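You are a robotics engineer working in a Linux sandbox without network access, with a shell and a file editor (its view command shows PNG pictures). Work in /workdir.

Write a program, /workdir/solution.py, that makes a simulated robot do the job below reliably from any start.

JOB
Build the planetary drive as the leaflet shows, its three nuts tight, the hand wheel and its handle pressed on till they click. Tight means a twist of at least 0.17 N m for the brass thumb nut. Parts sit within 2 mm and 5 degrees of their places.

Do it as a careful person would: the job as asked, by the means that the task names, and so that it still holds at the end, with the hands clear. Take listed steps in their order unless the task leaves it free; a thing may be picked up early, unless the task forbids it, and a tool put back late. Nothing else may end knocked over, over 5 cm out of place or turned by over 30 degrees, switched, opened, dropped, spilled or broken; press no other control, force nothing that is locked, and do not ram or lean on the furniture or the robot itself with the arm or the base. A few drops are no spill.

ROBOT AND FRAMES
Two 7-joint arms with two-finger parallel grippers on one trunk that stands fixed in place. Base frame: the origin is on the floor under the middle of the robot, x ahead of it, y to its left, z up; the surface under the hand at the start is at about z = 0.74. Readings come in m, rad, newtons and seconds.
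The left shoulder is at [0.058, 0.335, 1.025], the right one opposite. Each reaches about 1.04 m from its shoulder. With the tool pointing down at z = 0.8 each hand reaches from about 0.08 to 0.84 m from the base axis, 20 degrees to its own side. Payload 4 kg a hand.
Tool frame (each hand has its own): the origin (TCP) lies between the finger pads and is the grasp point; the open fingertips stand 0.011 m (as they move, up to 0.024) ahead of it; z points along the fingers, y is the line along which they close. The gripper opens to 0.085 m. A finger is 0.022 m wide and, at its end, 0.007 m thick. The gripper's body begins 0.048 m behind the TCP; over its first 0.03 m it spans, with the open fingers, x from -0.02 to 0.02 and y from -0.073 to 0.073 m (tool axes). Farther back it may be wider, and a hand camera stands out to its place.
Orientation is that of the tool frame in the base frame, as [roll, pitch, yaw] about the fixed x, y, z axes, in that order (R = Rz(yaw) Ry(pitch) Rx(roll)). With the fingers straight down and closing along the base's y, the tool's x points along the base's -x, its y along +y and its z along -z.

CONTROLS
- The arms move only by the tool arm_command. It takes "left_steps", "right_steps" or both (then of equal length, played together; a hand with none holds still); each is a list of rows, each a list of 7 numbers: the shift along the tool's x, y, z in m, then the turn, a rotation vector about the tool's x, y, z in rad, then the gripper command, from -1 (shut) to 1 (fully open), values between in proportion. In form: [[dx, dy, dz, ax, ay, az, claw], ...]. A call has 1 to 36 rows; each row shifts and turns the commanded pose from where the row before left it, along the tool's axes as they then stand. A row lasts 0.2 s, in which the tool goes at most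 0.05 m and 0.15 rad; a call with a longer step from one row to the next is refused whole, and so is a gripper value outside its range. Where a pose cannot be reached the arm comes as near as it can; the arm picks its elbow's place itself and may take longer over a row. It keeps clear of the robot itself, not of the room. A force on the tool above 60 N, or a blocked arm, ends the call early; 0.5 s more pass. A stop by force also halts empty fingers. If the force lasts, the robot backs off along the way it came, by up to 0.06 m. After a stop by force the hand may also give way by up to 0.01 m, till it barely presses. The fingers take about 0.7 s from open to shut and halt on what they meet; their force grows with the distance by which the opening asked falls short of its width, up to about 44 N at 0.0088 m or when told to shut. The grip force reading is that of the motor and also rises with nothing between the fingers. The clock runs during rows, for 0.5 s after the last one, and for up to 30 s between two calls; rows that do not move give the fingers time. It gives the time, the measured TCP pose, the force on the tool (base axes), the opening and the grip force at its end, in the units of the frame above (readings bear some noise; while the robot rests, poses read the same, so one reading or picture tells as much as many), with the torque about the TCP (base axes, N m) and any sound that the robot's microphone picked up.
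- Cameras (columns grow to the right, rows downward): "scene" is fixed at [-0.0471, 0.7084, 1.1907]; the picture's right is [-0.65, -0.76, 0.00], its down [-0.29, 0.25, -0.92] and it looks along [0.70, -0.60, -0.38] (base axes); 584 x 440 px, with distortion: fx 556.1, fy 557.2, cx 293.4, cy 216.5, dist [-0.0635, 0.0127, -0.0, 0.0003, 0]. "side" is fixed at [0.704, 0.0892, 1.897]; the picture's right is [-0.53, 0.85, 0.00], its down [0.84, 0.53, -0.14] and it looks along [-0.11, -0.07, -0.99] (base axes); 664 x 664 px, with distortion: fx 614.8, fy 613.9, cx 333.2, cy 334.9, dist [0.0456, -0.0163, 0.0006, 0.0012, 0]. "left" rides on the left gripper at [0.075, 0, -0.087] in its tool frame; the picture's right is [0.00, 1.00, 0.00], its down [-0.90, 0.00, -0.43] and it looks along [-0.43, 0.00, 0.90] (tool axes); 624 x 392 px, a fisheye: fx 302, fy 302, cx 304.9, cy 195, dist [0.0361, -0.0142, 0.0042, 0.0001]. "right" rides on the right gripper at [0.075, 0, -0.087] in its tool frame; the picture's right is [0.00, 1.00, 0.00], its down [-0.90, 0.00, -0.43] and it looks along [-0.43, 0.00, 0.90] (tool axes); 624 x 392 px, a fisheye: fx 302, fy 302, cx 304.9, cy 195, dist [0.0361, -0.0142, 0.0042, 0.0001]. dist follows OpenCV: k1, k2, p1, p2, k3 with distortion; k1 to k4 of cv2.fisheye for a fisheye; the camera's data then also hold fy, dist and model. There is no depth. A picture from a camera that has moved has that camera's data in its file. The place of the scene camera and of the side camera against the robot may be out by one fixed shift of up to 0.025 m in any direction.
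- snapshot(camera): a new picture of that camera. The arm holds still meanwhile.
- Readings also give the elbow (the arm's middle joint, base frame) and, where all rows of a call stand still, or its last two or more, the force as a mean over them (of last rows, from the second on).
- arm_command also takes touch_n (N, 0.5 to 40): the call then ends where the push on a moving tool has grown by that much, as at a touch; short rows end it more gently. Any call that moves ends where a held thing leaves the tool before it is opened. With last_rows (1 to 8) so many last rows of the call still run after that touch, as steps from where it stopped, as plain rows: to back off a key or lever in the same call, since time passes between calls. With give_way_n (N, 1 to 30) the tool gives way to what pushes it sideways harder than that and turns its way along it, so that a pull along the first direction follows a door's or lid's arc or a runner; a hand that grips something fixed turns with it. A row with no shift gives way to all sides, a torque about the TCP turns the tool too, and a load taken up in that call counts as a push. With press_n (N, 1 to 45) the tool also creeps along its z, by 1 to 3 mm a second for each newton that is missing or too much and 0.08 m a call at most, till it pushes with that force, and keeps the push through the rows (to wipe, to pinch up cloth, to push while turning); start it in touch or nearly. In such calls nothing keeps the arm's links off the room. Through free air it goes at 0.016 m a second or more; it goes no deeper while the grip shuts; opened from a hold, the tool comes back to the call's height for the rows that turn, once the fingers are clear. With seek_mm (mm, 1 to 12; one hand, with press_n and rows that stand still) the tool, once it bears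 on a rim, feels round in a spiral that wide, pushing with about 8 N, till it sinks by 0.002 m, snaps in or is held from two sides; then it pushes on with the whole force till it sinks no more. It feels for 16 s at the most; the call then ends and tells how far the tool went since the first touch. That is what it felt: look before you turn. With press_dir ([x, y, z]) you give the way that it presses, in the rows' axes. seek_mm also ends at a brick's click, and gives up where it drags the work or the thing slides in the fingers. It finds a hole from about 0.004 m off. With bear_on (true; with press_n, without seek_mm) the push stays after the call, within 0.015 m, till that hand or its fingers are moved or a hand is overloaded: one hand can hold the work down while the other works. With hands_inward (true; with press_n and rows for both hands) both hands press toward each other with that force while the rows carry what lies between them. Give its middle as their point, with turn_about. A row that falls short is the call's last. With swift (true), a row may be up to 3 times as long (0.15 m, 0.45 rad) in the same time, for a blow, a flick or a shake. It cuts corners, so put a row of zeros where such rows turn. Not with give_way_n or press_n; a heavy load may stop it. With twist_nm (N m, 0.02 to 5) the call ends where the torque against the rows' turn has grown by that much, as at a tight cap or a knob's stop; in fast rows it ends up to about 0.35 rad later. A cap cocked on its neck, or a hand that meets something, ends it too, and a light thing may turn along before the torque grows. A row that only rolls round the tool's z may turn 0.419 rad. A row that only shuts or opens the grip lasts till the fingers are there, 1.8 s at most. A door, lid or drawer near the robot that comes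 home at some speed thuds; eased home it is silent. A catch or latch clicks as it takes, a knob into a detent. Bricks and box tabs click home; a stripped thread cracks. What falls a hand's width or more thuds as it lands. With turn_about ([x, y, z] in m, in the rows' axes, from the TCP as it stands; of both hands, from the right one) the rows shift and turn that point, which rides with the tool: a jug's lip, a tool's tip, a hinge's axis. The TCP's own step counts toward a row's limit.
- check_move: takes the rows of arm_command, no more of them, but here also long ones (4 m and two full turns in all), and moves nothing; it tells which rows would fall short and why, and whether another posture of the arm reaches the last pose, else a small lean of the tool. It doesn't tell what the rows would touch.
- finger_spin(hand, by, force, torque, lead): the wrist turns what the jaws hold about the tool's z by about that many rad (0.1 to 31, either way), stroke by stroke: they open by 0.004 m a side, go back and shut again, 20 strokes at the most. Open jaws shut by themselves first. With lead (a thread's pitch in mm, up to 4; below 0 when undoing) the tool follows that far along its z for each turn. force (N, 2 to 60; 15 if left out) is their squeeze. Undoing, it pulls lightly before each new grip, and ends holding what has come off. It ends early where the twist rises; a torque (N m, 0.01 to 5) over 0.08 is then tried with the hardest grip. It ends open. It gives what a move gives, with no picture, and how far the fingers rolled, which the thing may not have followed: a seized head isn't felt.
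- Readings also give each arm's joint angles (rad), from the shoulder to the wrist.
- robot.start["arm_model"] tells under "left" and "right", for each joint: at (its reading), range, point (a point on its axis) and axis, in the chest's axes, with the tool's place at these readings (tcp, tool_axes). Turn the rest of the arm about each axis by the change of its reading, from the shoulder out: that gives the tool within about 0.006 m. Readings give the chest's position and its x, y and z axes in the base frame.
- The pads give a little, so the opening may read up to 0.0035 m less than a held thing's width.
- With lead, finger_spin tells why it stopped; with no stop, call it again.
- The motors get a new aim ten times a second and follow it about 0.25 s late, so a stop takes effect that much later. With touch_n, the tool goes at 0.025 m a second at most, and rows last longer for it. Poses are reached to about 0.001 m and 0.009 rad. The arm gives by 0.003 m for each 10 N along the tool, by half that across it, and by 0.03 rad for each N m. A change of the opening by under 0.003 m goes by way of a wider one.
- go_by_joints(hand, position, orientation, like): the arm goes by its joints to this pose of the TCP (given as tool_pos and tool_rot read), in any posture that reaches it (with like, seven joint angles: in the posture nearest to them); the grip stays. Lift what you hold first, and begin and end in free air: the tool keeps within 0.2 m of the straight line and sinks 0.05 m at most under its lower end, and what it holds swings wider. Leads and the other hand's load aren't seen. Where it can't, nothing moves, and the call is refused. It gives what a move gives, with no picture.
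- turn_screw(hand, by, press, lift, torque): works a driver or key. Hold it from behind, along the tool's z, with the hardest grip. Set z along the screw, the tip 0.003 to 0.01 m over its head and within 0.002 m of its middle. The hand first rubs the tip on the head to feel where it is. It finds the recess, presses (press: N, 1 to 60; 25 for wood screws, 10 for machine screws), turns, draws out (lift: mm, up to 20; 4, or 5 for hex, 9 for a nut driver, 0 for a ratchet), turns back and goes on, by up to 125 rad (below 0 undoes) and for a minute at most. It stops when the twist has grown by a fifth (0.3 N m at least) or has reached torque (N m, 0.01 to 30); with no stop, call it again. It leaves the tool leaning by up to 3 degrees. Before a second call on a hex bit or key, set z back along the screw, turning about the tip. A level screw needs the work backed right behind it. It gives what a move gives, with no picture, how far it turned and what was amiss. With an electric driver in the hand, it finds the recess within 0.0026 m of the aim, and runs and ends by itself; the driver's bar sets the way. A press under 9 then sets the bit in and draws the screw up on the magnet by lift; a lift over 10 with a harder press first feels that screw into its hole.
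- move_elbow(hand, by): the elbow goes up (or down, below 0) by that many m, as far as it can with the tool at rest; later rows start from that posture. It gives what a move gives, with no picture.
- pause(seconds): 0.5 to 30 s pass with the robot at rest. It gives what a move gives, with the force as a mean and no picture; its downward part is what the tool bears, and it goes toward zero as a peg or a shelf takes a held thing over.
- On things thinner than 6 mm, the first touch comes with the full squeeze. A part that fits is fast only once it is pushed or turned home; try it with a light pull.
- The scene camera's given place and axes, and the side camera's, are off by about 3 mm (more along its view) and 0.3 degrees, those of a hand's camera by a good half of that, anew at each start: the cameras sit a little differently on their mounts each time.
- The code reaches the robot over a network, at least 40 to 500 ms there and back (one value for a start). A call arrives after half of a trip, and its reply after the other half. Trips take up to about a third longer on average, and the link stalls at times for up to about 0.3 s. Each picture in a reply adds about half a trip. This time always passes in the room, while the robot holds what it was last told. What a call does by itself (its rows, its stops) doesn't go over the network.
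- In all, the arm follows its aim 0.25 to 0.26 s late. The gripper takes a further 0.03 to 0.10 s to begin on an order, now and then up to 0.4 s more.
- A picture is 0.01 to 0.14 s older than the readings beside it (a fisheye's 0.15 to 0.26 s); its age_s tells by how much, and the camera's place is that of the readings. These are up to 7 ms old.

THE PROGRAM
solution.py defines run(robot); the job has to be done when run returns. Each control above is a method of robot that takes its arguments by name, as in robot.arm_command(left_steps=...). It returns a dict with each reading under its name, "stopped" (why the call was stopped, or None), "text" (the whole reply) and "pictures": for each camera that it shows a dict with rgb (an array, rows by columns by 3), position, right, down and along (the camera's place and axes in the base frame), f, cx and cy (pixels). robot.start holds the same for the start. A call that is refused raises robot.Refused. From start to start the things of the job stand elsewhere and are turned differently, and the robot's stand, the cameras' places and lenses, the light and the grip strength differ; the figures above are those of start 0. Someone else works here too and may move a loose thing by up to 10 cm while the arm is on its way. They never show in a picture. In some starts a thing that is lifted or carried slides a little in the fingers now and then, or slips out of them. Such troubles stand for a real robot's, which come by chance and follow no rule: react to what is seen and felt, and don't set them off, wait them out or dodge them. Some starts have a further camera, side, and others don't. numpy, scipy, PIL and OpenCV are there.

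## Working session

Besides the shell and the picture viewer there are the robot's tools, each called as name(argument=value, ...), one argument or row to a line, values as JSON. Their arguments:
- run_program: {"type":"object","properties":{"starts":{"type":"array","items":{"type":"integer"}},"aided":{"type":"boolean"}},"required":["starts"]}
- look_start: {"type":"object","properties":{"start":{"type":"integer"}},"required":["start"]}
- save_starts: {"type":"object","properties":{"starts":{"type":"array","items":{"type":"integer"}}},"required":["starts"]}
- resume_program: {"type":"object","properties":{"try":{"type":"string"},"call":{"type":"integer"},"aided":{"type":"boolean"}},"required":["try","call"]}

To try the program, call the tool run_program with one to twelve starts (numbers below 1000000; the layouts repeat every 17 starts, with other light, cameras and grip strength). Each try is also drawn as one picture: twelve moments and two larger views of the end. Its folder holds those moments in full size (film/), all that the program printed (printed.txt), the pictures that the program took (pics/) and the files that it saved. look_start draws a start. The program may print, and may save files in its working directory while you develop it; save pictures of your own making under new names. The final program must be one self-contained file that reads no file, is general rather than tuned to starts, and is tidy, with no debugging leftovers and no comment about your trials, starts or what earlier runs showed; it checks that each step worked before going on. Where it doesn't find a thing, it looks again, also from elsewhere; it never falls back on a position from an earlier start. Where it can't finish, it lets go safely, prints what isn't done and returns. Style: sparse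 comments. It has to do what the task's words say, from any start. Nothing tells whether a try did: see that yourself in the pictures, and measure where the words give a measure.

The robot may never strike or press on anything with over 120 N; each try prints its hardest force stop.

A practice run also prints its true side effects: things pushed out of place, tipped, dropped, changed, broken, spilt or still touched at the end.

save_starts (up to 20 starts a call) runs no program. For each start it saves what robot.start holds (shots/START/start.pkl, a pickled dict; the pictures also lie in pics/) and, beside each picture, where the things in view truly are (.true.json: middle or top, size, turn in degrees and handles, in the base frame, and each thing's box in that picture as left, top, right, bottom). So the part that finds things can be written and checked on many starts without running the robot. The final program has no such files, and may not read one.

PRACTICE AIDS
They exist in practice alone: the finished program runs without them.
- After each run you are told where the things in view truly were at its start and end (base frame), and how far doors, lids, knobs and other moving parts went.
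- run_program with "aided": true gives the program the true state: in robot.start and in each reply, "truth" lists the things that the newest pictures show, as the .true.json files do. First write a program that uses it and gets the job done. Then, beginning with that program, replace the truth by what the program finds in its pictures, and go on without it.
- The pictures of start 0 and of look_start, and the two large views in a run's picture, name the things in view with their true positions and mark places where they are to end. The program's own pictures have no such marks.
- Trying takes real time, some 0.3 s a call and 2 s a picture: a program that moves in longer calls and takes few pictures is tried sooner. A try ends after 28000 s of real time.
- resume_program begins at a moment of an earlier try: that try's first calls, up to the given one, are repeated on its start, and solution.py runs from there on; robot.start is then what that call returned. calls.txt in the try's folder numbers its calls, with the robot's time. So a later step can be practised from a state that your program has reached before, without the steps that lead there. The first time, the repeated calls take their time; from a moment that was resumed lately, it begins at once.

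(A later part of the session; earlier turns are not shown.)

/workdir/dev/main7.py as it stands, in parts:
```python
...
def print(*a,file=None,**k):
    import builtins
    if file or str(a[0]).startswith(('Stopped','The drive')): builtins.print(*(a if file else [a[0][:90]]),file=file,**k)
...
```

```bash
cd /workdir; cat src/e_find.py
```

```text
# ---------------------------------------------------------------- finding parts

TABLE = 740.0
SHAPES = make_shapes()
HUES = {'ring': (184, 14), 'planet': (22, 9), 'sun carrier': (45, 8), 'sun': (2, 9), 'bridge': (222, 14),
        'nut': (40, 9), 'handle': (125, 25)}
# Turn after which a part looks the same again; 0 for round ones.
PERIOD = {'base': THIRD, 'bearing': 0, 'pulley carrier': THIRD, 'ring': THIRD, 'planet': TOOTH, 'sun carrier': THIRD,
          'sun': TOOTH, 'bridge': THIRD, 'nut': 0, 'wheel': 2 * np.pi, 'handle': 0}
# Thickness, and radii of the circles on top.
DISCS = {'wheel': (12.0, (26.2, 4.0)), 'bearing': (7.8, (12.9, 10.9, 6.9, 5.2))}
FLAT = (4, 4, 0, 0, 0, 0.15)


def ramp(value, start, end):
    return np.clip((value - start) / (end - start), 0, 1)


def tint(view):
    """Hue, saturation and brightness of each pixel, with the grey of the table taken as white."""
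    if view.tint is None:
        rgb = view.smooth[:250, 60:-60].reshape(-1, 3)[::7] + 1
        grey = rgb[(np.ptp(rgb, axis=1) < 0.3 * rgb.max(1)) & (rgb.max(1) > 0.8 * np.median(rgb.max(1)))]
        white = np.percentile(grey if len(grey) else rgb, 60, axis=0).astype(np.float32)
        view.tint = cv2.cvtColor(view.smooth / white, cv2.COLOR_RGB2HSV)
    return view.tint


def likeness(kind, view):
    """Per pixel, how much it looks like that kind of part."""
    hue, saturation, value = np.moveaxis(tint(view), 2, 0)
    if kind in HUES:
        middle, width = HUES[kind]
        pale = 0.1 if kind == 'nut' else 0.2
        return np.exp(-(wrap(hue - middle, 360) / width) ** 4) * ramp(saturation, pale, pale + 0.2)
    if kind == 'glare':
        return np.maximum(ramp(value, 1.15, 1.3), ramp(view.smooth.min(2), 215, 235))
    busy = ramp(cv2.GaussianBlur(np.abs(value - cv2.GaussianBlur(value, (0, 0), 3.0)), (0, 0), 1.5), 0.015, 0.07)
    if kind == 'clutter':
        return busy
    plain = cv2.erode(ramp(saturation, 0.35, 0.25), np.ones((5, 5)))
    dark = ramp(value, 0.95, 0.6)
    return plain * {'base': dark, 'wheel': np.maximum(dark, 0.7 * busy), 'bearing': busy, 'grey': 1,
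                    'pulley carrier': np.maximum(busy, ramp(value, 1.15, 1.3))}[kind]


def clarity(view, points):
    """How well a view shows things on the table at these points: best from near and from above."""
    ray = view.camera[:3, 3] - points
    distance = np.linalg.norm(ray, axis=-1)
    return view.sees(points) * (np.maximum(ray[..., 2], 0) / distance) ** 3 * 300 / distance


def clearest(views, points):
    """Up to three views that show these points well."""
    ranked = sorted(((clarity(v, points).mean(), v) for v in views), key=lambda pair: -pair[0])
    return [v for value, v in ranked[:3] if value >= 0.25 * ranked[0][0]]


def face_pin(views, T):
    """The wheel at T, turned so that its pin is where the views show it, and how well they show it."""
    near, anywhere = (search(SHAPES['pin'], views, T, 1.0, np.arange(-most, most, 0.06)) for most in (0.27, np.pi))
    found, support = anywhere if anywhere[1] > near[1] + 0.06 else near
    x, y, _ = apply(inverse(T) @ found, [WHEEL_PIN, 0, 0])
    return T @ upright(0, 0, 0, np.arctan2(y, x)), support


def locate(kind, views, T, radius, others=(), any_turn=True):
    """Looks for the upright part within `radius` of T. Gives its pose and a score, 0 to 1."""
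    shape, period = SHAPES[kind], PERIOD[kind]
    turns = np.arange(0, period, 5 / shape.radius if period > 1 else 0.13) if period and any_turn else (0.0,)
    T, support = search(shape, views, T, radius, np.arange(-2, 3) * np.pi / 45 if kind == 'wheel' else turns, others)
    if support <= 0:
        return T, 0.0
    if kind == 'wheel':
        T = face_pin(views, T)[0]
    return fit_pose(shape, views, T, FLAT if period else FLAT[:2] + (0,) * 4, (3, 1.5), others)


def colour_match(kind, views, T):
    """How well the part's top has its colour, less how far its surroundings have that colour too. Glare hides colour."""
    shape = SHAPES[kind]

    def median(points, glare):
        found = [v.sample(np.maximum(likeness(kind if kind in HUES else 'grey', v), glare * likeness('glare', v)),
                          v.project(points)[None])[0][v.sees(points)] for v in views]
        return np.median(np.concatenate(found)) if any(map(len, found)) else 0.0

    around = apply(T, polar(shape.radius + 9, np.arange(0, 6.28, 0.1)))
    return median(apply(T, shape.tops), 0.8) - 0.6 * median(around, 0) * (kind in HUES)


def fit_in_hand(shape, view, hold, spread):
    """Refines a part's pose in the tool frame. The spread is along and about the tool's level axes and the part's own."""
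    up = hold[:3, 2]
    ahead = np.cross([0, 1, 0], up)
    axes = np.c_[ahead, np.cross(up, ahead), up] / [np.linalg.norm(ahead), np.linalg.norm(ahead), 1]
    pivot = frame([0, 0, 20], axes)

    def moved(x):
        return pivot @ frame(x[:3], rot(x[3:] * [1, 1, 0])) @ inverse(pivot) @ hold @ upright(0, 0, 0, x[5])

    x, score = align(shape, [view], lambda x, v: (v.tool @ moved(x), v.camera), spread)
    return moved(x), score


def find_leaflet(views, base):
    sheet = Sheet()
    views = sorted(views, key=lambda v: -clarity(v, base[:3, 3] + [[200, -200, 0], [200, 0, 0], [200, 200, 0]]).sum())[:5]
    slope = rot([0, -np.pi / 3, 0])
    guesses = [frame(base[:3, 3] + [x, y, 3], slope) for x in (160, 220, 280) for y in range(-150, 151, 60)]
    guesses = [search(sheet, views, search(sheet, views, T, 45)[0], 12) for T in guesses]
    T, score = fit_pose(sheet, views, max(guesses, key=lambda g: g[1])[0], (5, 5, 2, 0, 0.05, 0.05), (6, 4, 2))
    return T if score > 0.25 else None


class Chart:
    """The views laid over the table, seen from above."""
    CELL = 2.0

    def __init__(self, views, low, high):
        self.views = views
        xy = np.meshgrid(*(np.arange(a, b, self.CELL) for a, b in zip(low, high)), indexing='ij')
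        self.points = np.dstack([*xy, np.full_like(xy[0], TABLE + 10)])
        self.pixels = [v.project(self.points) for v in views]
        coarse = self.points[::3, ::3]
        self.weights = np.array([cv2.resize(cv2.erode(clarity(v, coarse), np.ones((3, 3))), xy[0].shape[::-1])
                                 for v in views]) ** 2
        self.open = np.ones(xy[0].shape, bool)

    def close(self, points, margin):
        taken = np.zeros(self.open.shape, np.uint8)
        cells = np.rint((points[:, :2] - self.points[0, 0, :2]) / self.CELL).astype(int)
        taken[tuple(cells[((cells >= 0) & (cells < taken.shape)).all(1)].T)] = 1
        self.open &= cv2.distanceTransform(1 - taken, cv2.DIST_L2, 3) > margin / self.CELL

    def blend(self, kind):
        seen = sum(w * v.sample(likeness(kind, v), uv) for v, uv, w in zip(self.views, self.pixels, self.weights))
        return seen / (self.weights.sum(0) + 1e-3)

    def border(self):
        """The y of the yellow line that parts this job from the next, if it shows."""
        yellow = np.percentile(self.blend('sun carrier'), 65, axis=0)
        return self.points[0, np.argmax(yellow), 1] if yellow.max() > 0.3 else None

    def peaks(self, kind):
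        """Places that have the part's colour and size, the likeliest first."""
        shape = SHAPES[kind]
        line = np.arange(-(shape.radius // self.CELL) - 8, shape.radius // self.CELL + 9) * self.CELL
        r = np.hypot(*np.meshgrid(line, line))
        counts, ends = np.histogram(np.linalg.norm(shape.tops[:, :2], axis=1), np.arange(0, shape.radius + 4, 4))
        inside = np.interp(r, ends[1:] - 2, counts / (ends[1:] - 2), right=0)
        around = (r > shape.radius + 6) & (r < shape.radius + 14)
        match = cv2.filter2D(self.blend(kind), -1, inside / inside.sum() - 0.7 * around / around.sum())
        tops = (match == cv2.dilate(match, np.ones((11, 11)))) & (match > 0.15) & self.open
        return self.points[tops][np.argsort(-match[tops])]

    def find(self, kind, count, border=None, least=0.3):
        """Poses of up to `count` upright parts of this kind; their places are closed to later searches."""
        shape, tried, found = SHAPES[kind], [], []
        for place in [p for p in self.peaks(kind) if border is None or p[1] > border - 38][:count + 6]:
            views = clearest(self.views, place + polar(0.7 * shape.radius, np.arange(6)))
            T, score = locate(kind, views, upright(*place[:2], TABLE), 9 + 0.1 * shape.radius)
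            tried.append((score * colour_match(kind, views, T), T))
            if sum(s > 0.5 for s, _ in tried) >= count:
                break
        log(kind, ' '.join(f'{s:.2f}({T[0,3]:.0f},{T[1,3]:.0f})' for s, T in tried))
        for score, T in sorted(tried, key=lambda t: -t[0]):
            if score > least and len(found) < count and all(apart(T[:3, 3], F[:3, 3]) > shape.radius for F in found):
                found.append(T)
                self.close(apply(T, shape.hull), 9)
        return found


def unexplained(kind, view, known):
    """The pixels that look like this kind of part, those where one of the known (kind, pose) pairs looks the same,
    and each pixel's distance to the known parts."""
    depths = np.full((2, *view.rgb.shape[:2]), 1e4, np.float32)
    for other, T in known:
        points = apply(T, SHAPES[other].skin)
        points = points[view.sees(points)]
        if len(points):
            distance = np.linalg.norm(points - view.camera[:3, 3], axis=1)
            dots = np.full_like(depths[0], 1e4)
            np.minimum.at(dots, tuple(np.rint(view.project(points)).astype(int).T[::-1]), distance)
            pair = {kind, other}
            similar = abs(HUES[other][0] - HUES[kind][0]) < 24 if pair <= set(HUES) else not pair & set(HUES)
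            size = 2 * int(view.focal[0] * SHAPES[other].grain / distance.mean()) + 3
            depths[int(similar)] = np.minimum(depths[int(similar)], cv2.erode(dots, np.ones((size, size))))
    doubtful = depths[1] < np.minimum(cv2.dilate(depths[0], np.ones((7, 7))), 1e4)
    mask = cv2.morphologyEx((likeness(kind, view) > 0.4).astype(np.uint8), cv2.MORPH_CLOSE, np.ones((3, 3)))
    return cv2.morphologyEx(mask * ~doubtful, cv2.MORPH_OPEN, np.ones((3, 3))), doubtful & (mask > 0), depths.min(0)


def blobs(shape, views, masks, centre, radius):
    """Clouds of places that the views agree on, those of the part's size first."""
    line = np.arange(-radius, radius, 3.0)
    grid = np.stack(np.meshgrid(centre[0] + line, centre[1] + line, TABLE + np.arange(2, 125, 3.0)), -1)
    flat = grid.reshape(len(line), -1, 3)
    votes = np.array([v.sample(m, v.project(flat)) for v, m in zip(views, masks)]).reshape(-1, *grid.shape[:3]) > 0
    near = votes.sum(0) >= 2
    votes = votes[:, near]
    seen = np.array([v.sees(grid[near]) for v in views])
    near[near] = ((votes & seen).sum(0) >= np.maximum(0.7 * seen.sum(0), 2))
    labels = label(near)[0]
    sizes = np.bincount(labels.ravel())[1:] / (len(shape.skin) * shape.grain ** 3 / 27)
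    return [grid[labels == i + 1] for i in np.argsort(-sizes)[:3] if sizes[i] > 0.1]


def fit_outline(shape, outlines, T, rounds):
    """Moves T till the part fills its outlines: (view, pixels to cover, tree of those it may cover).

    Gives the pose and the misfit."""
    skin = shape.skin[::len(shape.skin) // 500 + 1]
    for _ in range(rounds):
        points, middle = apply(T, skin), apply(T, shape.middle)
        rows, errors = [], []
        for view, pixels, tree in outlines:
            uv, slope = view.project(points), (view.project(middle + np.eye(3)) - view.project(middle)).T
            scale = np.linalg.norm(slope, 2)
            pixels = pixels[::len(pixels) // 200 + 1]
            own = np.r_[np.arange(0, len(uv), 3), cKDTree(uv).query(pixels)[1]]
            error = (np.vstack([tree.data[tree.query(uv[::3])[1]], pixels]) - uv[own]) / scale
            distance = np.linalg.norm(error, axis=1) + 1e-6
            pull = error / distance[:, None] @ slope / scale
            rows.append(np.c_[pull, np.cross(points[own] - middle, pull) / shape.radius])
            errors.append(np.maximum(distance - 0.5 * shape.grain, 0))
        rows, errors = np.vstack(rows), np.concatenate(errors)
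        weights = (errors > 0) / (1 + (errors / (0.25 * shape.radius)) ** 2)
        step = 1.5 * np.linalg.solve((rows.T * weights) @ rows + 3 * np.eye(6), (rows.T * weights) @ errors)
        T = frame(middle + step[:3], rot(step[3:] / shape.radius)) @ shifted(T, -middle)
        T = shifted(T, UP * max(TABLE - apply(T, skin)[:, 2].min(), 0))
    return T, np.minimum(errors, 3).mean()


def attitudes(kind):
    """Orientations spread evenly over all that a part can have."""
    spins = np.arange(4) * np.pi / 6 if PERIOD[kind] == THIRD else (0.0,)
    return [rot_z(2.4 * i) @ rot([0, np.arccos(1 - i / 14.5), 0]) @ rot_z(spin) for i in range(30) for spin in spins]


def fit_freely(kind, views, T, others):
    """Edge fit of a part that may lie any way up."""
    shape, period = SHAPES[kind], PERIOD[kind]
    turns = np.arange(0, period, 0.13) if period == TOOTH else (0.0,)
    T = search(shape, views, T, 2.0, turns, others)[0]
    x, score = align(shape, views, lambda x, view: (T @ nudged(np.eye(4), x), view.camera),
                     (2, 2, 2, 0.1, 0.1, 0.1 * bool(period)), others=others)
    return T @ nudged(np.eye(4), x), score


def outlines_of(cloud, views, layers):
    outlines = []
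    for view, (mask, doubtful, depth) in zip(views, layers):
        labels = label(mask)[0]
        hit = view.sample(labels.astype(np.float32), np.rint(view.project(cloud[::len(cloud) // 2000 + 1]))[None])
        own = np.isin(labels, hit[hit > 0])
        if own.sum() > 20 and view.sees(cloud).mean() > 0.8:
            hidden = depth < np.linalg.norm(cloud.mean(0) - view.camera[:3, 3]) - 5
            outlines.append((view, np.argwhere(own)[:, ::-1], cKDTree(np.argwhere(own | doubtful | hidden)[:, ::-1])))
    return sorted(outlines, key=lambda outline: -len(outline[1]))[:4]


def circles(radii, views, centre, radius):
    """Places, at any height, round which the views show level circles of these radii; the likeliest first."""
    line = np.arange(-radii[0] // 1 - 2, radii[0] // 1 + 4)
    x, y = np.meshgrid(line, line)
    r = np.hypot(x, y) + 1e-6
    weight = sum(np.exp(-((r - each) / 1.3) ** 2) / np.sqrt(each) for each in radii)
    kernels = (x * x - y * y) * weight / r ** 2, 2 * x * y * weight / r ** 2
    line = np.arange(-radius, radius, 1.0)
    x, y = np.meshgrid(centre[0] + line, centre[1] + line)
    heights, matches = TABLE + np.arange(6, 130, 3.0), []
    for z in heights:
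        field = sum(edge_field(v.sample(v.smooth, v.project(np.dstack([x, y, np.full_like(x, z)])))) for v in views)
        matches.append(sum(cv2.filter2D(field[..., i], -1, kernels[i], borderType=cv2.BORDER_CONSTANT) for i in (0, 1)))
    best = np.max(matches, axis=0)
    tops = best == cv2.dilate(best, np.ones((15, 15)))
    return np.c_[x[tops], y[tops], heights[np.argmax(matches, axis=0)[tops]]][np.argsort(-best[tops])]


def find_disc(kind, views, known, centre, radius):
    """Looks for a fallen grey disc, which does not stand out by its colour. Gives the likeliest pose and its score."""
    shape, (thickness, radii), best = SHAPES[kind], DISCS[kind], (None, 0.0)
    leans = [polar(tilt, 2 * np.pi * i / n) for tilt, n in ((0.0, 1), (0.2, 6), (0.42, 10), (0.65, 12)) for i in range(n)]
    for place in circles(radii, views, centre, radius)[:8]:
        near = [v for v in views if v.sees(place[None])[0]]
        others = [(SHAPES[k], T) for k, T in known if apart(T[:3, 3], place) < SHAPES[k].radius + shape.radius + 20]
        poses = [frame(place, rot(lean)) @ upright(0, 0, -thickness) for lean in leans]
        if len(near) < 2 or colour_match(kind, near, poses[0]) < 0.5:
            continue
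        T = max((search(shape, near, T, 3.0) for T in poses), key=lambda found: found[1])[0]
        if kind == 'wheel':
            T, support = face_pin(near, T)
            if support < 0.16:
                T = T @ frame(thickness * UP, rot_z(np.arctan2(T[2, 1], T[2, 0])) @ rot([np.pi, 0, 0]))
        pose, score = fit_freely(kind, near, T, others)
        skin = apply(pose, shape.skin)
        inside = np.mean(sum(other.holds(apply(inverse(P), skin)) for other, P in others) + (skin[:, 2] < TABLE))
        log(f'    disc {kind} at {np.round(place)} tilt {np.degrees(tilt_of(pose)):.0f} low {skin[:, 2].min() - TABLE:.1f} inside {inside:.2f} score {score:.2f}')
        best = max(best, (pose, score - inside), key=lambda found: found[1])
    return best


def find_stray(kind, views, known, centre, radius):
    """Looks for a part that may have fallen. Gives the likeliest pose and its score."""
    shape = SHAPES[kind]
    best = find_disc(kind, views, known, centre, radius) if kind in DISCS else (None, 0.0)
    if best[1] > 0.35:
        return best
    layers = [unexplained(kind, v, known) for v in views]
    for cloud in blobs(shape, views, [layer[0] for layer in layers], centre, radius):
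        outlines, middle = outlines_of(cloud, views, layers), cloud.mean(0)
        if len(outlines) < 2:
            continue
        fits = [(frame(middle - R @ shape.middle, R), 0) for R in attitudes(kind)]
        for keep, rounds in ((None, 4), (20, 12)):
            fits = sorted((fit_outline(shape, outlines, T, rounds) for T, _ in fits[:keep]), key=lambda fit: fit[1])
        guesses = []
        for T, _ in fits:
            if len(guesses) < 4 and all(np.linalg.norm(T[:3, 2] - G[:3, 2]) > 0.3 for G in guesses):
                guesses.append(T)
        for R in (np.eye(3), DOWN):
            T = frame(apply(fits[0][0], shape.middle) - R @ shape.middle, R @ rot_z(yaw_of(fits[0][0])))
            guesses += [T, shifted(T, UP * (TABLE - apply(T, shape.skin)[:, 2].min()))]
        others = [(SHAPES[k], T) for k, T in known if apart(T[:3, 3], middle) < SHAPES[k].radius + shape.radius + 20]
        for T in guesses:
            pose, score = fit_freely(kind, [outline[0] for outline in outlines], T, others)
            misfit, low = fit_outline(shape, outlines, pose, 1)[1], apply(pose, shape.skin)[:, 2].min() - TABLE
            log(f'    stray {kind} misfit {misfit:.2f} tilt {np.degrees(tilt_of(pose)):.0f} at {np.round(apply(pose, shape.middle))} low {low:.1f} score {score:.2f}')
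            score -= 0.3 * misfit + 0.1 * max(-1 - low, 0)
            if score > best[1]:
                best = pose, score
    if kind == 'bearing' and best[1] and best[0][2, 2] < 0:
        return best[0] @ frame(shape.height * UP, DOWN), best[1]
    return best


def calibrate(views, base):
    """Fits the cameras' mounts (one list of views for each hand) and the base's pose to each other."""
    mounts = [group[0].mount for group in views]
    hand = {id(v): i for i, group in enumerate(views) for v in group}

    def mount(x, i):
        return nudged(mounts[i], x[6 + 6 * i:12 + 6 * i])

    spread = [5, 5, 0.1, 0, 0, 0.05] + [0.3, 0.3, 0.3, 0.003, 0.003, 0.003] * len(views)
    x, score = align(SHAPES['base'], sum(views, []), lambda x, v: (nudged(base, x), v.tool @ mount(x, hand[id(v)])),
                     spread, (6, 4, 2.5, 1.5))
    return nudged(base, x), [mount(x, i) for i in range(len(views))], score
```

```bash
cd /workdir; cp solution.py bak/final_041.py
```

```text
(no output)
```

run_program(
  starts=[149,150,151,152,153,154,155,156,157,158,159,160],
)

```text
start 149: the program ran to its end; ended at 982 s after 553 calls; force stops 0; side effects: none; picture: runs/041_start149/film.png
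truly, at the start (base frame, m): ball bearing middle [0.495, -0.151, 0.744], turned -14.0 degrees; ball bearing middle [0.628, -0.134, 0.744], turned -114.0 degrees; pulley carrier middle [0.541, 0.385, 0.758], turned 97.0 degrees; sun carrier middle [0.731, -0.205, 0.761], turned 117.0 degrees; ring gear middle [0.549, 0.245, 0.752], turned -34.0 degrees; planet gear middle [0.496, -0.024, 0.749], turned -80.0 degrees; planet gear middle [0.71, -0.105, 0.749], turned -99.0 degrees; planet gear middle [0.719, -0.461, 0.749], turned -7.0 degrees; ring gear middle [0.723, 0.192, 0.752], turned -96.0 degrees; planet gear middle [0.679, 0.081, 0.749], turned -55.0 degrees; planet gear middle [0.611, -0.246, 0.749], turned -85.0 degrees; planet gear middle [0.578, -0.454, 0.749], turned -16.0 degrees; sun gear middle [0.72, -0.292, 0.765], turned -6.0 degrees; bearing bridge middle [0.851, 0.398, 0.746], turned 75.0 degrees; brass thumb nut middle [0.591, -0.181, 0.747], turned 85.0 degrees; brass thumb nut middle [0.722, -0.042, 0.747], turned -33.0 degrees
truly, at the end (base frame, m): ball bearing middle [0.615, -0.01, 0.753], turned -13.0 degrees; ball bearing middle [0.615, -0.01, 0.827], turned -112.0 degrees; pulley carrier middle [0.619, -0.016, 0.769], turned 31.0 degrees; sun carrier middle [0.619, -0.003, 0.791], turned 150.0 degrees; ring gear middle [0.624, -0.009, 0.808], turned -90.0 degrees; planet gear middle [0.629, 0.016, 0.779], turned -105.0 degrees; planet gear middle [0.585, -0.01, 0.804], turned -133.0 degrees; planet gear middle [0.63, 0.016, 0.804], turned -43.0 degrees; ring gear middle [0.624, -0.009, 0.783], turned -90.0 degrees; planet gear middle [0.585, -0.01, 0.779], turned -76.0 degrees; planet gear middle [0.631, -0.036, 0.779], turned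 -17.0 degrees; planet gear middle [0.63, -0.036, 0.804], turned 76.0 degrees; sun gear middle [0.615, -0.01, 0.82], turned -2.0 degrees; bearing bridge middle [0.607, 0.004, 0.827], turned 30.0 degrees; brass thumb nut middle [0.677, -0.01, 0.835], turned 64.0 degrees; brass thumb nut middle [0.584, 0.044, 0.835], turned -52.0 degrees
The drive is built.

start 150: the program ran to its end; ended at 617 s after 405 calls; force stops 0; side effects: none; picture: runs/041_start150/film.png
truly, at the start (base frame, m): ball bearing middle [0.458, -0.113, 0.744], turned -46.0 degrees; ball bearing middle [0.671, -0.114, 0.744], turned -48.0 degrees; pulley carrier middle [0.543, 0.412, 0.758], turned 90.0 degrees; sun carrier middle [0.49, 0.059, 0.761], turned -21.0 degrees; ring gear middle [0.56, 0.199, 0.752], turned -8.0 degrees; planet gear middle [0.758, -0.252, 0.749], turned 132.0 degrees; planet gear middle [0.399, -0.156, 0.749], turned -157.0 degrees; planet gear middle [0.601, -0.366, 0.749], turned -132.0 degrees; ring gear middle [0.759, 0.199, 0.752], turned 19.0 degrees; planet gear middle [0.743, -0.185, 0.749], turned -17.0 degrees; planet gear middle [0.805, -0.005, 0.749], turned 65.0 degrees; planet gear middle [0.957, -0.286, 0.749], turned -134.0 degrees; sun gear middle [0.659, -0.445, 0.765], turned 10.0 degrees; bearing bridge middle [0.809, 0.375, 0.746], turned 0.0 degrees; brass thumb nut middle [0.847, -0.232, 0.747], turned -166.0 degrees; brass thumb nut middle [0.742, 0.065, 0.747], turned 12.0 degrees
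truly, at the end (base frame, m): ball bearing middle [0.665, -0.01, 0.753], turned -46.0 degrees; ball bearing middle [0.671, -0.114, 0.744], turned -48.0 degrees; pulley carrier middle [0.669, -0.017, 0.769], turned 27.0 degrees; sun carrier middle [0.668, -0.017, 0.791], turned 20.0 degrees; ring gear middle [0.661, -0.003, 0.808], turned 30.0 degrees; planet gear middle [0.679, -0.037, 0.779], turned -132.0 degrees; planet gear middle [0.682, 0.015, 0.779], turned -159.0 degrees; planet gear middle [0.636, -0.009, 0.779], turned -131.0 degrees; ring gear middle [0.66, -0.003, 0.783], turned 30.0 degrees; planet gear middle [0.685, 0.013, 0.804], turned -24.0 degrees; planet gear middle [0.636, -0.005, 0.804], turned 34.0 degrees; planet gear middle [0.899, -0.275, 0.757], turned 154.0 degrees; sun gear middle [0.659, -0.445, 0.765], turned 10.0 degrees; bearing bridge middle [0.809, 0.375, 0.746], turned 0.0 degrees; brass thumb nut middle [0.847, -0.232, 0.747], turned -166.0 degrees; brass thumb nut middle [0.742, 0.065, 0.747], turned 12.0 degrees
planet: the right hand was stopped: stopped in row 10 (right hand): the held thing left the tool; the commanded pose is now the measured one
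planet: no way to grip the planet
planet: no way to grip the planet
planet: no way to grip the planet
planet: no way to grip the planet
planet: no way to grip the planet
planet: no way to grip the planet
planet: no way to grip the planet
Stopped: the planet could not be fitted. Not done: planet, sun, bridge, bearing, nut, nut, nut, wheel, handle.

start 151: the program ran to its end; ended at 1028 s after 604 calls; force stops 0; side effects: none; picture: runs/041_start151/film.png
truly, at the start (base frame, m): ball bearing middle [0.359, -0.061, 0.744], turned -145.0 degrees; ball bearing middle [0.692, -0.405, 0.744], turned 11.0 degrees; pulley carrier middle [0.567, 0.333, 0.758], turned 125.0 degrees; sun carrier middle [0.664, -0.111, 0.761], turned -170.0 degrees; ring gear middle [0.578, 0.175, 0.752], turned -90.0 degrees; planet gear middle [0.453, 0.147, 0.749], turned -164.0 degrees; planet gear middle [0.529, -0.281, 0.749], turned 70.0 degrees; planet gear middle [0.429, -0.049, 0.749], turned 176.0 degrees; ring gear middle [0.73, 0.191, 0.752], turned -80.0 degrees; planet gear middle [0.97, -0.208, 0.749], turned -113.0 degrees; planet gear middle [0.523, -0.148, 0.749], turned -105.0 degrees; planet gear middle [0.754, -0.049, 0.749], turned -69.0 degrees; sun gear middle [0.705, -0.227, 0.765], turned -77.0 degrees; bearing bridge middle [0.755, 0.373, 0.746], turned -61.0 degrees; brass thumb nut middle [0.74, 0.046, 0.747], turned -36.0 degrees; brass thumb nut middle [0.751, -0.374, 0.747], turned 144.0 degrees
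truly, at the end (base frame, m): ball bearing middle [0.615, -0.01, 0.753], turned -145.0 degrees; ball bearing middle [0.616, -0.009, 0.827], turned 4.0 degrees; pulley carrier middle [0.619, -0.004, 0.769], turned 149.0 degrees; sun carrier middle [0.608, -0.01, 0.791], turned -91.0 degrees; ring gear middle [0.624, -0.01, 0.808], turned -90.0 degrees; planet gear middle [0.63, -0.036, 0.779], turned 166.0 degrees; planet gear middle [0.63, 0.016, 0.804], turned 44.0 degrees; planet gear middle [0.585, -0.01, 0.779], turned -162.0 degrees; ring gear middle [0.624, -0.01, 0.783], turned -90.0 degrees; planet gear middle [0.63, -0.036, 0.804], turned -167.0 degrees; planet gear middle [0.631, 0.016, 0.779], turned -133.0 degrees; planet gear middle [0.585, -0.01, 0.804], turned -16.0 degrees; sun gear middle [0.615, -0.01, 0.82], turned -27.0 degrees; bearing bridge middle [0.631, -0.009, 0.827], turned -90.0 degrees; brass thumb nut middle [0.584, 0.044, 0.835], turned -54.0 degrees; brass thumb nut middle [0.584, -0.064, 0.835], turned 151.0 degrees
planet: the planet is not where it was
The drive is built.

start 152: the program ran to its end; ended at 1183 s after 674 calls; force stops 0; side effects: none; picture: runs/041_start152/film.png
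truly, at the start (base frame, m): ball bearing middle [0.507, -0.092, 0.744], turned -141.0 degrees; ball bearing middle [0.723, -0.243, 0.744], turned -65.0 degrees; pulley carrier middle [0.559, 0.502, 0.758], turned 113.0 degrees; sun carrier middle [0.682, -0.064, 0.761], turned 10.0 degrees; ring gear middle [0.492, 0.292, 0.752], turned -34.0 degrees; planet gear middle [0.499, 0.109, 0.749], turned 72.0 degrees; planet gear middle [0.779, -0.036, 0.749], turned -55.0 degrees; planet gear middle [0.605, -0.026, 0.749], turned 96.0 degrees; ring gear middle [0.702, 0.267, 0.752], turned 124.0 degrees; planet gear middle [0.415, -0.196, 0.749], turned 139.0 degrees; planet gear middle [0.569, -0.098, 0.749], turned -38.0 degrees; planet gear middle [0.398, -0.114, 0.749], turned -136.0 degrees; sun gear middle [0.819, -0.261, 0.765], turned 63.0 degrees; bearing bridge middle [0.869, 0.415, 0.746], turned -93.0 degrees; brass thumb nut middle [0.732, 0.145, 0.747], turned -112.0 degrees; brass thumb nut middle [0.587, -0.32, 0.747], turned -122.0 degrees
truly, at the end (base frame, m): ball bearing middle [0.615, 0.09, 0.753], turned -151.0 degrees; ball bearing middle [0.615, 0.09, 0.827], turned -58.0 degrees; pulley carrier middle [0.619, 0.084, 0.769], turned 31.0 degrees; sun carrier middle [0.619, 0.084, 0.791], turned 31.0 degrees; ring gear middle [0.61, 0.098, 0.808], turned 30.0 degrees; planet gear middle [0.585, 0.09, 0.804], turned 42.0 degrees; planet gear middle [0.63, 0.065, 0.804], turned -46.0 degrees; planet gear middle [0.63, 0.116, 0.804], turned 166.0 degrees; ring gear middle [0.611, 0.083, 0.783], turned 150.0 degrees; planet gear middle [0.63, 0.117, 0.779], turned 133.0 degrees; planet gear middle [0.585, 0.09, 0.779], turned -76.0 degrees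; planet gear middle [0.63, 0.065, 0.779], turned -165.0 degrees; sun gear middle [0.615, 0.09, 0.82], turned 31.0 degrees; bearing bridge middle [0.631, 0.09, 0.827], turned -90.0 degrees; brass thumb nut middle [0.677, 0.09, 0.835], turned -132.0 degrees; brass thumb nut middle [0.584, 0.144, 0.835], turned -84.0 degrees
bearing: the bearing is not between the fingers
bearing: the right hand was stopped: stopped in row 2 (right hand): the held thing left the tool; the commanded pose is now the measured one
nut: the right hand was stopped: stopped in row 14 (right hand): the held thing left the tool; the commanded pose is now the measured one
The drive is built.

start 153: the program ran to its end; ended at 1144 s after 587 calls; force stops 0; side effects: none; picture: runs/041_start153/film.png
truly, at the start (base frame, m): ball bearing middle [0.509, -0.032, 0.744], turned 148.0 degrees; ball bearing middle [0.714, -0.407, 0.744], turned -123.0 degrees; pulley carrier middle [0.525, 0.461, 0.758], turned 170.0 degrees; sun carrier middle [0.763, -0.18, 0.761], turned 162.0 degrees; ring gear middle [0.53, 0.214, 0.752], turned -14.0 degrees; planet gear middle [0.553, -0.172, 0.749], turned 59.0 degrees; planet gear middle [0.497, 0.077, 0.749], turned 150.0 degrees; planet gear middle [0.507, -0.287, 0.749], turned 26.0 degrees; ring gear middle [0.726, 0.253, 0.752], turned -69.0 degrees; planet gear middle [0.559, 0.098, 0.749], turned -92.0 degrees; planet gear middle [0.794, 0.051, 0.749], turned 85.0 degrees; planet gear middle [0.568, -0.364, 0.749], turned -60.0 degrees; sun gear middle [0.636, -0.25, 0.765], turned -54.0 degrees; bearing bridge middle [0.66, 0.44, 0.746], turned 94.0 degrees; brass thumb nut middle [0.93, -0.317, 0.747], turned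 83.0 degrees; brass thumb nut middle [0.84, -0.241, 0.747], turned -47.0 degrees
truly, at the end (base frame, m): ball bearing middle [0.665, 0.04, 0.753], turned 149.0 degrees; ball bearing middle [0.665, 0.04, 0.827], turned -119.0 degrees; pulley carrier middle [0.669, 0.047, 0.769], turned 150.0 degrees; sun carrier middle [0.669, 0.047, 0.791], turned 149.0 degrees; ring gear middle [0.674, 0.04, 0.808], turned -90.0 degrees; planet gear middle [0.635, 0.041, 0.779], turned 46.0 degrees; planet gear middle [0.68, 0.066, 0.779], turned 135.0 degrees; planet gear middle [0.635, 0.04, 0.804], turned -43.0 degrees; ring gear middle [0.673, 0.04, 0.783], turned -90.0 degrees; planet gear middle [0.68, 0.015, 0.779], turned -105.0 degrees; planet gear middle [0.68, 0.015, 0.804], turned 103.0 degrees; planet gear middle [0.68, 0.066, 0.804], turned -45.0 degrees; sun gear middle [0.666, 0.04, 0.82], turned -30.0 degrees; bearing bridge middle [0.657, 0.054, 0.827], turned 30.0 degrees; brass thumb nut middle [0.634, -0.014, 0.835], turned 77.0 degrees; brass thumb nut middle [0.634, 0.094, 0.835], turned -35.0 degrees
The drive is built.

start 154: the program ran to its end; ended at 1105 s after 586 calls; force stops 0; side effects: none; picture: runs/041_start154/film.png
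truly, at the start (base frame, m): ball bearing middle [0.734, -0.114, 0.744], turned -53.0 degrees; ball bearing middle [0.31, -0.272, 0.744], turned -156.0 degrees; pulley carrier middle [0.513, 0.395, 0.758], turned 99.0 degrees; sun carrier middle [0.714, 0.002, 0.761], turned -137.0 degrees; ring gear middle [0.516, 0.198, 0.752], turned 117.0 degrees; planet gear middle [0.8, -0.314, 0.749], turned -35.0 degrees; planet gear middle [0.797, -0.072, 0.749], turned 168.0 degrees; planet gear middle [0.569, -0.217, 0.749], turned -111.0 degrees; ring gear middle [0.729, 0.186, 0.752], turned -102.0 degrees; planet gear middle [0.48, -0.018, 0.749], turned 116.0 degrees; planet gear middle [0.503, -0.163, 0.749], turned 71.0 degrees; planet gear middle [0.706, -0.393, 0.749], turned 117.0 degrees; sun gear middle [0.679, -0.144, 0.765], turned 158.0 degrees; bearing bridge middle [0.816, 0.367, 0.746], turned -72.0 degrees; brass thumb nut middle [0.375, -0.273, 0.747], turned 55.0 degrees; brass thumb nut middle [0.918, -0.31, 0.747], turned 64.0 degrees
truly, at the end (base frame, m): ball bearing middle [0.616, -0.01, 0.827], turned -46.0 degrees; ball bearing middle [0.615, -0.009, 0.753], turned -154.0 degrees; pulley carrier middle [0.619, -0.016, 0.769], turned 30.0 degrees; sun carrier middle [0.608, -0.009, 0.791], turned -91.0 degrees; ring gear middle [0.611, -0.017, 0.808], turned 150.0 degrees; planet gear middle [0.585, -0.009, 0.804], turned 46.0 degrees; planet gear middle [0.63, -0.035, 0.804], turned 134.0 degrees; planet gear middle [0.63, -0.035, 0.779], turned -164.0 degrees; ring gear middle [0.624, -0.01, 0.783], turned -90.0 degrees; planet gear middle [0.63, 0.016, 0.779], turned 105.0 degrees; planet gear middle [0.585, -0.009, 0.779], turned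 18.0 degrees; planet gear middle [0.63, 0.017, 0.804], turned 134.0 degrees; sun gear middle [0.615, -0.01, 0.82], turned -180.0 degrees; bearing bridge middle [0.631, -0.01, 0.827], turned -90.0 degrees; brass thumb nut middle [0.677, -0.01, 0.835], turned 38.0 degrees; brass thumb nut middle [0.584, -0.063, 0.835], turned 42.0 degrees
The drive is built.

start 155: the program ran to its end; ended at 1194 s after 660 calls; force stops 0; side effects: none; picture: runs/041_start155/film.png
truly, at the start (base frame, m): ball bearing middle [0.589, -0.197, 0.744], turned 8.0 degrees; ball bearing middle [0.733, -0.199, 0.744], turned -12.0 degrees; pulley carrier middle [0.625, 0.461, 0.758], turned 67.0 degrees; sun carrier middle [0.528, 0.057, 0.761], turned -144.0 degrees; ring gear middle [0.501, 0.264, 0.752], turned 156.0 degrees; planet gear middle [0.645, -0.142, 0.749], turned -173.0 degrees; planet gear middle [0.538, -0.025, 0.749], turned 86.0 degrees; planet gear middle [0.807, -0.026, 0.749], turned 60.0 degrees; ring gear middle [0.735, 0.263, 0.752], turned 74.0 degrees; planet gear middle [0.762, 0.088, 0.749], turned 151.0 degrees; planet gear middle [0.822, 0.085, 0.749], turned -78.0 degrees; planet gear middle [0.633, -0.061, 0.749], turned -55.0 degrees; sun gear middle [0.745, -0.124, 0.765], turned 4.0 degrees; bearing bridge middle [0.768, 0.426, 0.746], turned -93.0 degrees; brass thumb nut middle [0.929, -0.266, 0.747], turned -153.0 degrees; brass thumb nut middle [0.496, -0.097, 0.747], turned 145.0 degrees
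truly, at the end (base frame, m): ball bearing middle [0.666, 0.04, 0.827], turned 3.0 degrees; ball bearing middle [0.665, 0.04, 0.753], turned -11.0 degrees; pulley carrier middle [0.669, 0.034, 0.769], turned 31.0 degrees; sun carrier middle [0.658, 0.04, 0.791], turned -89.0 degrees; ring gear middle [0.66, 0.032, 0.783], turned 150.0 degrees; planet gear middle [0.68, 0.066, 0.804], turned -165.0 degrees; planet gear middle [0.68, 0.066, 0.779], turned 74.0 degrees; planet gear middle [0.681, 0.015, 0.804], turned -16.0 degrees; ring gear middle [0.661, 0.047, 0.808], turned 30.0 degrees; planet gear middle [0.68, 0.014, 0.779], turned 162.0 degrees; planet gear middle [0.635, 0.04, 0.804], turned -13.0 degrees; planet gear middle [0.635, 0.04, 0.779], turned -76.0 degrees; sun gear middle [0.666, 0.041, 0.82], turned 0.0 degrees; bearing bridge middle [0.681, 0.041, 0.827], turned -90.0 degrees; brass thumb nut middle [0.634, -0.014, 0.835], turned -173.0 degrees; brass thumb nut middle [0.727, 0.04, 0.835], turned 159.0 degrees
The drive is built.

start 156: the program ran to its end; ended at 976 s after 554 calls; force stops 0; side effects: none; picture: runs/041_start156/film.png
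truly, at the start (base frame, m): ball bearing middle [0.488, -0.233, 0.744], turned -73.0 degrees; ball bearing middle [0.691, -0.114, 0.744], turned -151.0 degrees; pulley carrier middle [0.469, 0.44, 0.758], turned -80.0 degrees; sun carrier middle [0.454, -0.147, 0.761], turned 131.0 degrees; ring gear middle [0.472, 0.241, 0.752], turned 171.0 degrees; planet gear middle [0.724, 0.037, 0.749], turned -167.0 degrees; planet gear middle [0.491, 0.02, 0.749], turned -65.0 degrees; planet gear middle [0.375, -0.3, 0.749], turned -173.0 degrees; ring gear middle [0.65, 0.177, 0.752], turned -20.0 degrees; planet gear middle [0.649, -0.295, 0.749], turned 13.0 degrees; planet gear middle [0.466, -0.331, 0.749], turned -174.0 degrees; planet gear middle [0.59, -0.374, 0.749], turned -106.0 degrees; sun gear middle [0.711, -0.188, 0.765], turned -26.0 degrees; bearing bridge middle [0.892, 0.294, 0.746], turned -37.0 degrees; brass thumb nut middle [0.571, -0.32, 0.747], turned 46.0 degrees; brass thumb nut middle [0.706, -0.306, 0.747], turned -36.0 degrees
truly, at the end (base frame, m): ball bearing middle [0.647, -0.027, 0.816], turned -155.0 degrees; ball bearing middle [0.615, -0.01, 0.753], turned -147.0 degrees; pulley carrier middle [0.607, -0.011, 0.769], turned -89.0 degrees; sun carrier middle [0.618, -0.004, 0.791], turned 149.0 degrees; ring gear middle [0.611, -0.018, 0.783], turned 150.0 degrees; planet gear middle [0.585, -0.011, 0.779], turned 164.0 degrees; planet gear middle [0.629, 0.015, 0.779], turned -75.0 degrees; planet gear middle [0.629, -0.037, 0.804], turned 106.0 degrees; ring gear middle [0.61, -0.003, 0.808], turned 30.0 degrees; planet gear middle [0.63, 0.015, 0.804], turned -15.0 degrees; planet gear middle [0.585, -0.011, 0.804], turned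 -138.0 degrees; planet gear middle [0.63, -0.036, 0.779], turned -13.0 degrees; sun gear middle [0.615, -0.011, 0.82], turned 60.0 degrees; bearing bridge middle [0.631, -0.01, 0.827], turned -90.0 degrees; brass thumb nut middle [0.571, -0.32, 0.747], turned 46.0 degrees; brass thumb nut middle [0.706, -0.306, 0.747], turned -36.0 degrees
planet: the planet does not mesh
bearing: the left hand was stopped: stopped in row 4 (left hand): the held thing left the tool; the commanded pose is now the measured one
bearing: no way to grip the bearing
bearing: no way to grip the bearing
bearing: no way to grip the bearing
bearing: no way to grip the bearing
bearing: no way to grip the bearing
bearing: no way to grip the bearing
bearing: no way to grip the bearing
Stopped: the bearing could not be fitted. Not done: bearing, nut, nut, nut, wheel, handle.

start 157: the program ran to its end; ended at 1296 s after 633 calls; force stops 0; side effects: none; picture: runs/041_start157/film.png
truly, at the start (base frame, m): ball bearing middle [0.362, -0.08, 0.744], turned -177.0 degrees; ball bearing middle [0.411, -0.202, 0.744], turned 69.0 degrees; pulley carrier middle [0.47, 0.373, 0.758], turned 141.0 degrees; sun carrier middle [0.682, -0.037, 0.761], turned 88.0 degrees; ring gear middle [0.463, 0.222, 0.752], turned -42.0 degrees; planet gear middle [0.588, -0.078, 0.749], turned -110.0 degrees; planet gear middle [0.733, 0.14, 0.749], turned -113.0 degrees; planet gear middle [0.606, -0.233, 0.749], turned -71.0 degrees; ring gear middle [0.669, 0.295, 0.752], turned -95.0 degrees; planet gear middle [0.428, 0.06, 0.749], turned 149.0 degrees; planet gear middle [0.6, -0.015, 0.749], turned -72.0 degrees; planet gear middle [0.759, -0.131, 0.749], turned -164.0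 degrees; sun gear middle [0.587, -0.171, 0.765], turned 177.0 degrees; bearing bridge middle [0.689, 0.461, 0.746], turned -170.0 degrees; brass thumb nut middle [0.673, -0.149, 0.747], turned -166.0 degrees; brass thumb nut middle [0.474, -0.357, 0.747], turned 169.0 degrees
truly, at the end (base frame, m): ball bearing middle [0.615, 0.091, 0.827], turned 179.0 degrees; ball bearing middle [0.615, 0.09, 0.753], turned 77.0 degrees; pulley carrier middle [0.619, 0.097, 0.769], turned 150.0 degrees; sun carrier middle [0.619, 0.097, 0.791], turned 150.0 degrees; ring gear middle [0.624, 0.09, 0.808], turned -90.0 degrees; planet gear middle [0.585, 0.091, 0.779], turned -134.0 degrees; planet gear middle [0.63, 0.065, 0.779], turned -133.0 degrees; planet gear middle [0.585, 0.091, 0.804], turned 47.0 degrees; ring gear middle [0.623, 0.091, 0.783], turned -90.0 degrees; planet gear middle [0.63, 0.116, 0.779], turned 138.0 degrees; planet gear middle [0.63, 0.117, 0.804], turned -47.0 degrees; planet gear middle [0.63, 0.065, 0.804], turned 135.0 degrees; sun gear middle [0.616, 0.091, 0.82], turned -149.0 degrees; bearing bridge middle [0.607, 0.078, 0.827], turned 150.0 degrees; brass thumb nut middle [0.584, 0.144, 0.835], turned 173.0 degrees; brass thumb nut middle [0.584, 0.037, 0.835], turned 176.0 degrees
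bearing: the bearing is not where it was
The drive is built.

start 158: the program ran to its end; ended at 1145 s after 633 calls; force stops 0; side effects: none; picture: runs/041_start158/film.png
truly, at the start (base frame, m): ball bearing middle [0.568, -0.121, 0.744], turned -93.0 degrees; ball bearing middle [0.412, -0.041, 0.744], turned -52.0 degrees; pulley carrier middle [0.407, 0.164, 0.758], turned 31.0 degrees; sun carrier middle [0.423, -0.257, 0.761], turned -152.0 degrees; ring gear middle [0.757, 0.361, 0.752], turned -1.0 degrees; planet gear middle [0.557, 0.158, 0.749], turned 178.0 degrees; planet gear middle [0.499, 0.069, 0.749], turned 104.0 degrees; planet gear middle [0.594, -0.397, 0.749], turned 25.0 degrees; ring gear middle [0.727, 0.162, 0.752], turned 82.0 degrees; planet gear middle [0.736, -0.045, 0.749], turned -28.0 degrees; planet gear middle [0.476, -0.096, 0.749], turned 134.0 degrees; planet gear middle [0.738, -0.166, 0.749], turned -59.0 degrees; sun gear middle [0.59, -0.314, 0.765], turned 14.0 degrees; bearing bridge middle [0.574, 0.34, 0.746], turned 33.0 degrees; brass thumb nut middle [0.792, -0.096, 0.747], turned 75.0 degrees; brass thumb nut middle [0.717, -0.307, 0.747], turned 78.0 degrees
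truly, at the end (base frame, m): ball bearing middle [0.616, -0.01, 0.827], turned -91.0 degrees; ball bearing middle [0.615, -0.01, 0.753], turned -52.0 degrees; pulley carrier middle [0.62, -0.016, 0.769], turned 30.0 degrees; sun carrier middle [0.608, -0.01, 0.791], turned -89.0 degrees; ring gear middle [0.611, -0.003, 0.808], turned 30.0 degrees; planet gear middle [0.63, 0.016, 0.779], turned 165.0 degrees; planet gear middle [0.63, -0.036, 0.779], turned 102.0 degrees; planet gear middle [0.586, -0.01, 0.804], turned -20.0 degrees; ring gear middle [0.611, -0.003, 0.783], turned 30.0 degrees; planet gear middle [0.631, -0.036, 0.804], turned 9.0 degrees; planet gear middle [0.586, -0.01, 0.779], turned 103.0 degrees; planet gear middle [0.63, 0.016, 0.804], turned -47.0 degrees; sun gear middle [0.615, -0.01, 0.82], turned 4.0 degrees; bearing bridge middle [0.608, 0.003, 0.827], turned 30.0 degrees; brass thumb nut middle [0.584, -0.064, 0.835], turned 49.0 degrees; brass thumb nut middle [0.677, -0.01, 0.835], turned 55.0 degrees
sun carrier: the sun carrier is not where it was
The drive is built.

start 159: the program ran to its end; ended at 1310 s after 661 calls; force stops 0; side effects: none; picture: runs/041_start159/film.png
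truly, at the start (base frame, m): ball bearing middle [0.429, -0.006, 0.744], turned -155.0 degrees; ball bearing middle [0.944, -0.108, 0.744], turned 54.0 degrees; pulley carrier middle [0.433, 0.336, 0.758], turned 92.0 degrees; sun carrier middle [0.706, -0.3, 0.761], turned 160.0 degrees; ring gear middle [0.384, 0.134, 0.752], turned -74.0 degrees; planet gear middle [0.663, -0.035, 0.749], turned -77.0 degrees; planet gear middle [0.585, -0.231, 0.749], turned 159.0 degrees; planet gear middle [0.615, -0.339, 0.749], turned -117.0 degrees; ring gear middle [0.659, 0.286, 0.752], turned 82.0 degrees; planet gear middle [0.55, -0.105, 0.749], turned 135.0 degrees; planet gear middle [0.713, -0.145, 0.749], turned 104.0 degrees; planet gear middle [0.712, -0.2, 0.749], turned -89.0 degrees; sun gear middle [0.742, -0.057, 0.765], turned -51.0 degrees; bearing bridge middle [0.773, 0.504, 0.746], turned -50.0 degrees; brass thumb nut middle [0.38, -0.085, 0.747], turned 89.0 degrees; brass thumb nut middle [0.785, 0.009, 0.747], turned 134.0 degrees
truly, at the end (base frame, m): ball bearing middle [0.615, 0.14, 0.753], turned -124.0 degrees; ball bearing middle [0.615, 0.14, 0.827], turned 40.0 degrees; pulley carrier middle [0.618, 0.133, 0.769], turned 29.0 degrees; sun carrier middle [0.618, 0.146, 0.791], turned 149.0 degrees; ring gear middle [0.624, 0.14, 0.783], turned -90.0 degrees; planet gear middle [0.585, 0.14, 0.779], turned -136.0 degrees; planet gear middle [0.63, 0.113, 0.779], turned 168.0 degrees; planet gear middle [0.585, 0.14, 0.804], turned -105.0 degrees; ring gear middle [0.611, 0.147, 0.808], turned 30.0 degrees; planet gear middle [0.63, 0.165, 0.779], turned 107.0 degrees; planet gear middle [0.63, 0.114, 0.804], turned 77.0 degrees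; planet gear middle [0.63, 0.166, 0.804], turned -44.0 degrees; sun gear middle [0.615, 0.14, 0.82], turned -31.0 degrees; bearing bridge middle [0.631, 0.14, 0.827], turned -90.0 degrees; brass thumb nut middle [0.584, 0.194, 0.835], turned 69.0 degrees; brass thumb nut middle [0.584, 0.086, 0.835], turned 114.0 degrees
pulley carrier: the pulley carrier is not where it was
bearing: the bearing cannot be brought to its place in this grip
The drive is built.

start 160: the program ran to its end; ended at 1444 s after 818 calls; force stops 0; side effects: none; picture: runs/041_start160/film.png
truly, at the start (base frame, m): ball bearing middle [0.586, -0.053, 0.744], turned 90.0 degrees; ball bearing middle [0.931, -0.174, 0.744], turned 14.0 degrees; pulley carrier middle [0.614, 0.471, 0.758], turned -165.0 degrees; sun carrier middle [0.482, 0.052, 0.761], turned 18.0 degrees; ring gear middle [0.529, 0.228, 0.752], turned 128.0 degrees; planet gear middle [0.725, 0.121, 0.749], turned 170.0 degrees; planet gear middle [0.673, -0.066, 0.749], turned 172.0 degrees; planet gear middle [0.601, -0.181, 0.749], turned -67.0 degrees; ring gear middle [0.701, 0.292, 0.752], turned -91.0 degrees; planet gear middle [0.532, -0.153, 0.749], turned 7.0 degrees; planet gear middle [0.853, -0.344, 0.749], turned 31.0 degrees; planet gear middle [0.673, -0.004, 0.749], turned 15.0 degrees; sun gear middle [0.549, -0.314, 0.765], turned 66.0 degrees; bearing bridge middle [0.797, 0.449, 0.746], turned 159.0 degrees; brass thumb nut middle [0.72, 0.069, 0.747], turned -115.0 degrees; brass thumb nut middle [0.74, 0.02, 0.747], turned -170.0 degrees
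truly, at the end (base frame, m): ball bearing middle [0.615, 0.09, 0.753], turned 90.0 degrees; ball bearing middle [0.615, 0.091, 0.827], turned -13.0 degrees; pulley carrier middle [0.619, 0.097, 0.769], turned 149.0 degrees; sun carrier middle [0.619, 0.084, 0.791], turned 30.0 degrees; ring gear middle [0.611, 0.083, 0.808], turned 150.0 degrees; planet gear middle [0.63, 0.064, 0.779], turned 166.0 degrees; planet gear middle [0.63, 0.117, 0.804], turned -167.0 degrees; planet gear middle [0.585, 0.091, 0.804], turned -105.0 degrees; ring gear middle [0.623, 0.091, 0.783], turned -90.0 degrees; planet gear middle [0.585, 0.091, 0.779], turned -44.0 degrees; planet gear middle [0.63, 0.065, 0.804], turned 43.0 degrees; planet gear middle [0.63, 0.117, 0.779], turned -105.0 degrees; sun gear middle [0.615, 0.091, 0.82], turned 93.0 degrees; bearing bridge middle [0.607, 0.077, 0.827], turned 150.0 degrees; brass thumb nut middle [0.677, 0.09, 0.835], turned -29.0 degrees; brass thumb nut middle [0.584, 0.144, 0.835], turned 169.0 degrees
ring: the left hand was stopped: stopped in row 7 (left hand): the held thing left the tool; the commanded pose is now the measured one
nut: the left hand was stopped: stopped in row 3 (left hand): the held thing left the tool; the commanded pose is now the measured one
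handle: the right hand was stopped: stopped in row 12 (right hand): the held thing left the tool; the commanded pose is now the measured one
The drive is built.
```

```bash
cd /workdir; ls runs/041_start150 runs/041_start150/pics | head -20; ls runs/041_start150/pics | tail -8; ls runs/041_start156/pics | tail -8; cat runs/041_start150/pics/$(ls runs/041_start150/pics | grep json | tail -1) | head -c 900; python - <<'E'
import cv2,glob,numpy as np
rows=[]
for s in (150,156):
    fs=sorted(glob.glob(f'runs/041_start{s}/pics/*.png'))
    print(len(fs))
    rows.append(np.hstack([cv2.imread(f) for f in fs[-3:]]))
cv2.imwrite('/tmp/a.png',np.vstack(rows))
E
```

```text
runs/041_start150:
calls.txt
film
film.png
pics
printed.txt
solution.py

runs/041_start150/pics:
000_left.json
000_left.png
000_right.json
000_right.png
000_scene.json
000_scene.png
000_side.json
000_side.png
003_left.json
003_left.png
007_left.json
440_right.json
440_right.png
443_right.json
443_right.png
445_right.json
445_right.png
447_right.json
447_right.png
599_right.json
599_right.png
602_right.json
602_right.png
604_right.json
604_right.png
606_right.json
606_right.png
{"position": [0.8491, -0.3563, 0.9241], "right": [-0.9474, -0.1751, -0.2677], "down": [-0.2721, 0.8811, 0.3867], "along": [0.1681, 0.4393, -0.8825], "f": 302.0, "cx": 304.9, "cy": 195.0, "fy": 302.0, "dist": [0.0361, -0.0142, 0.0042, 0.0001], "model": "fisheye", "age_s": 0.213}111
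154
```

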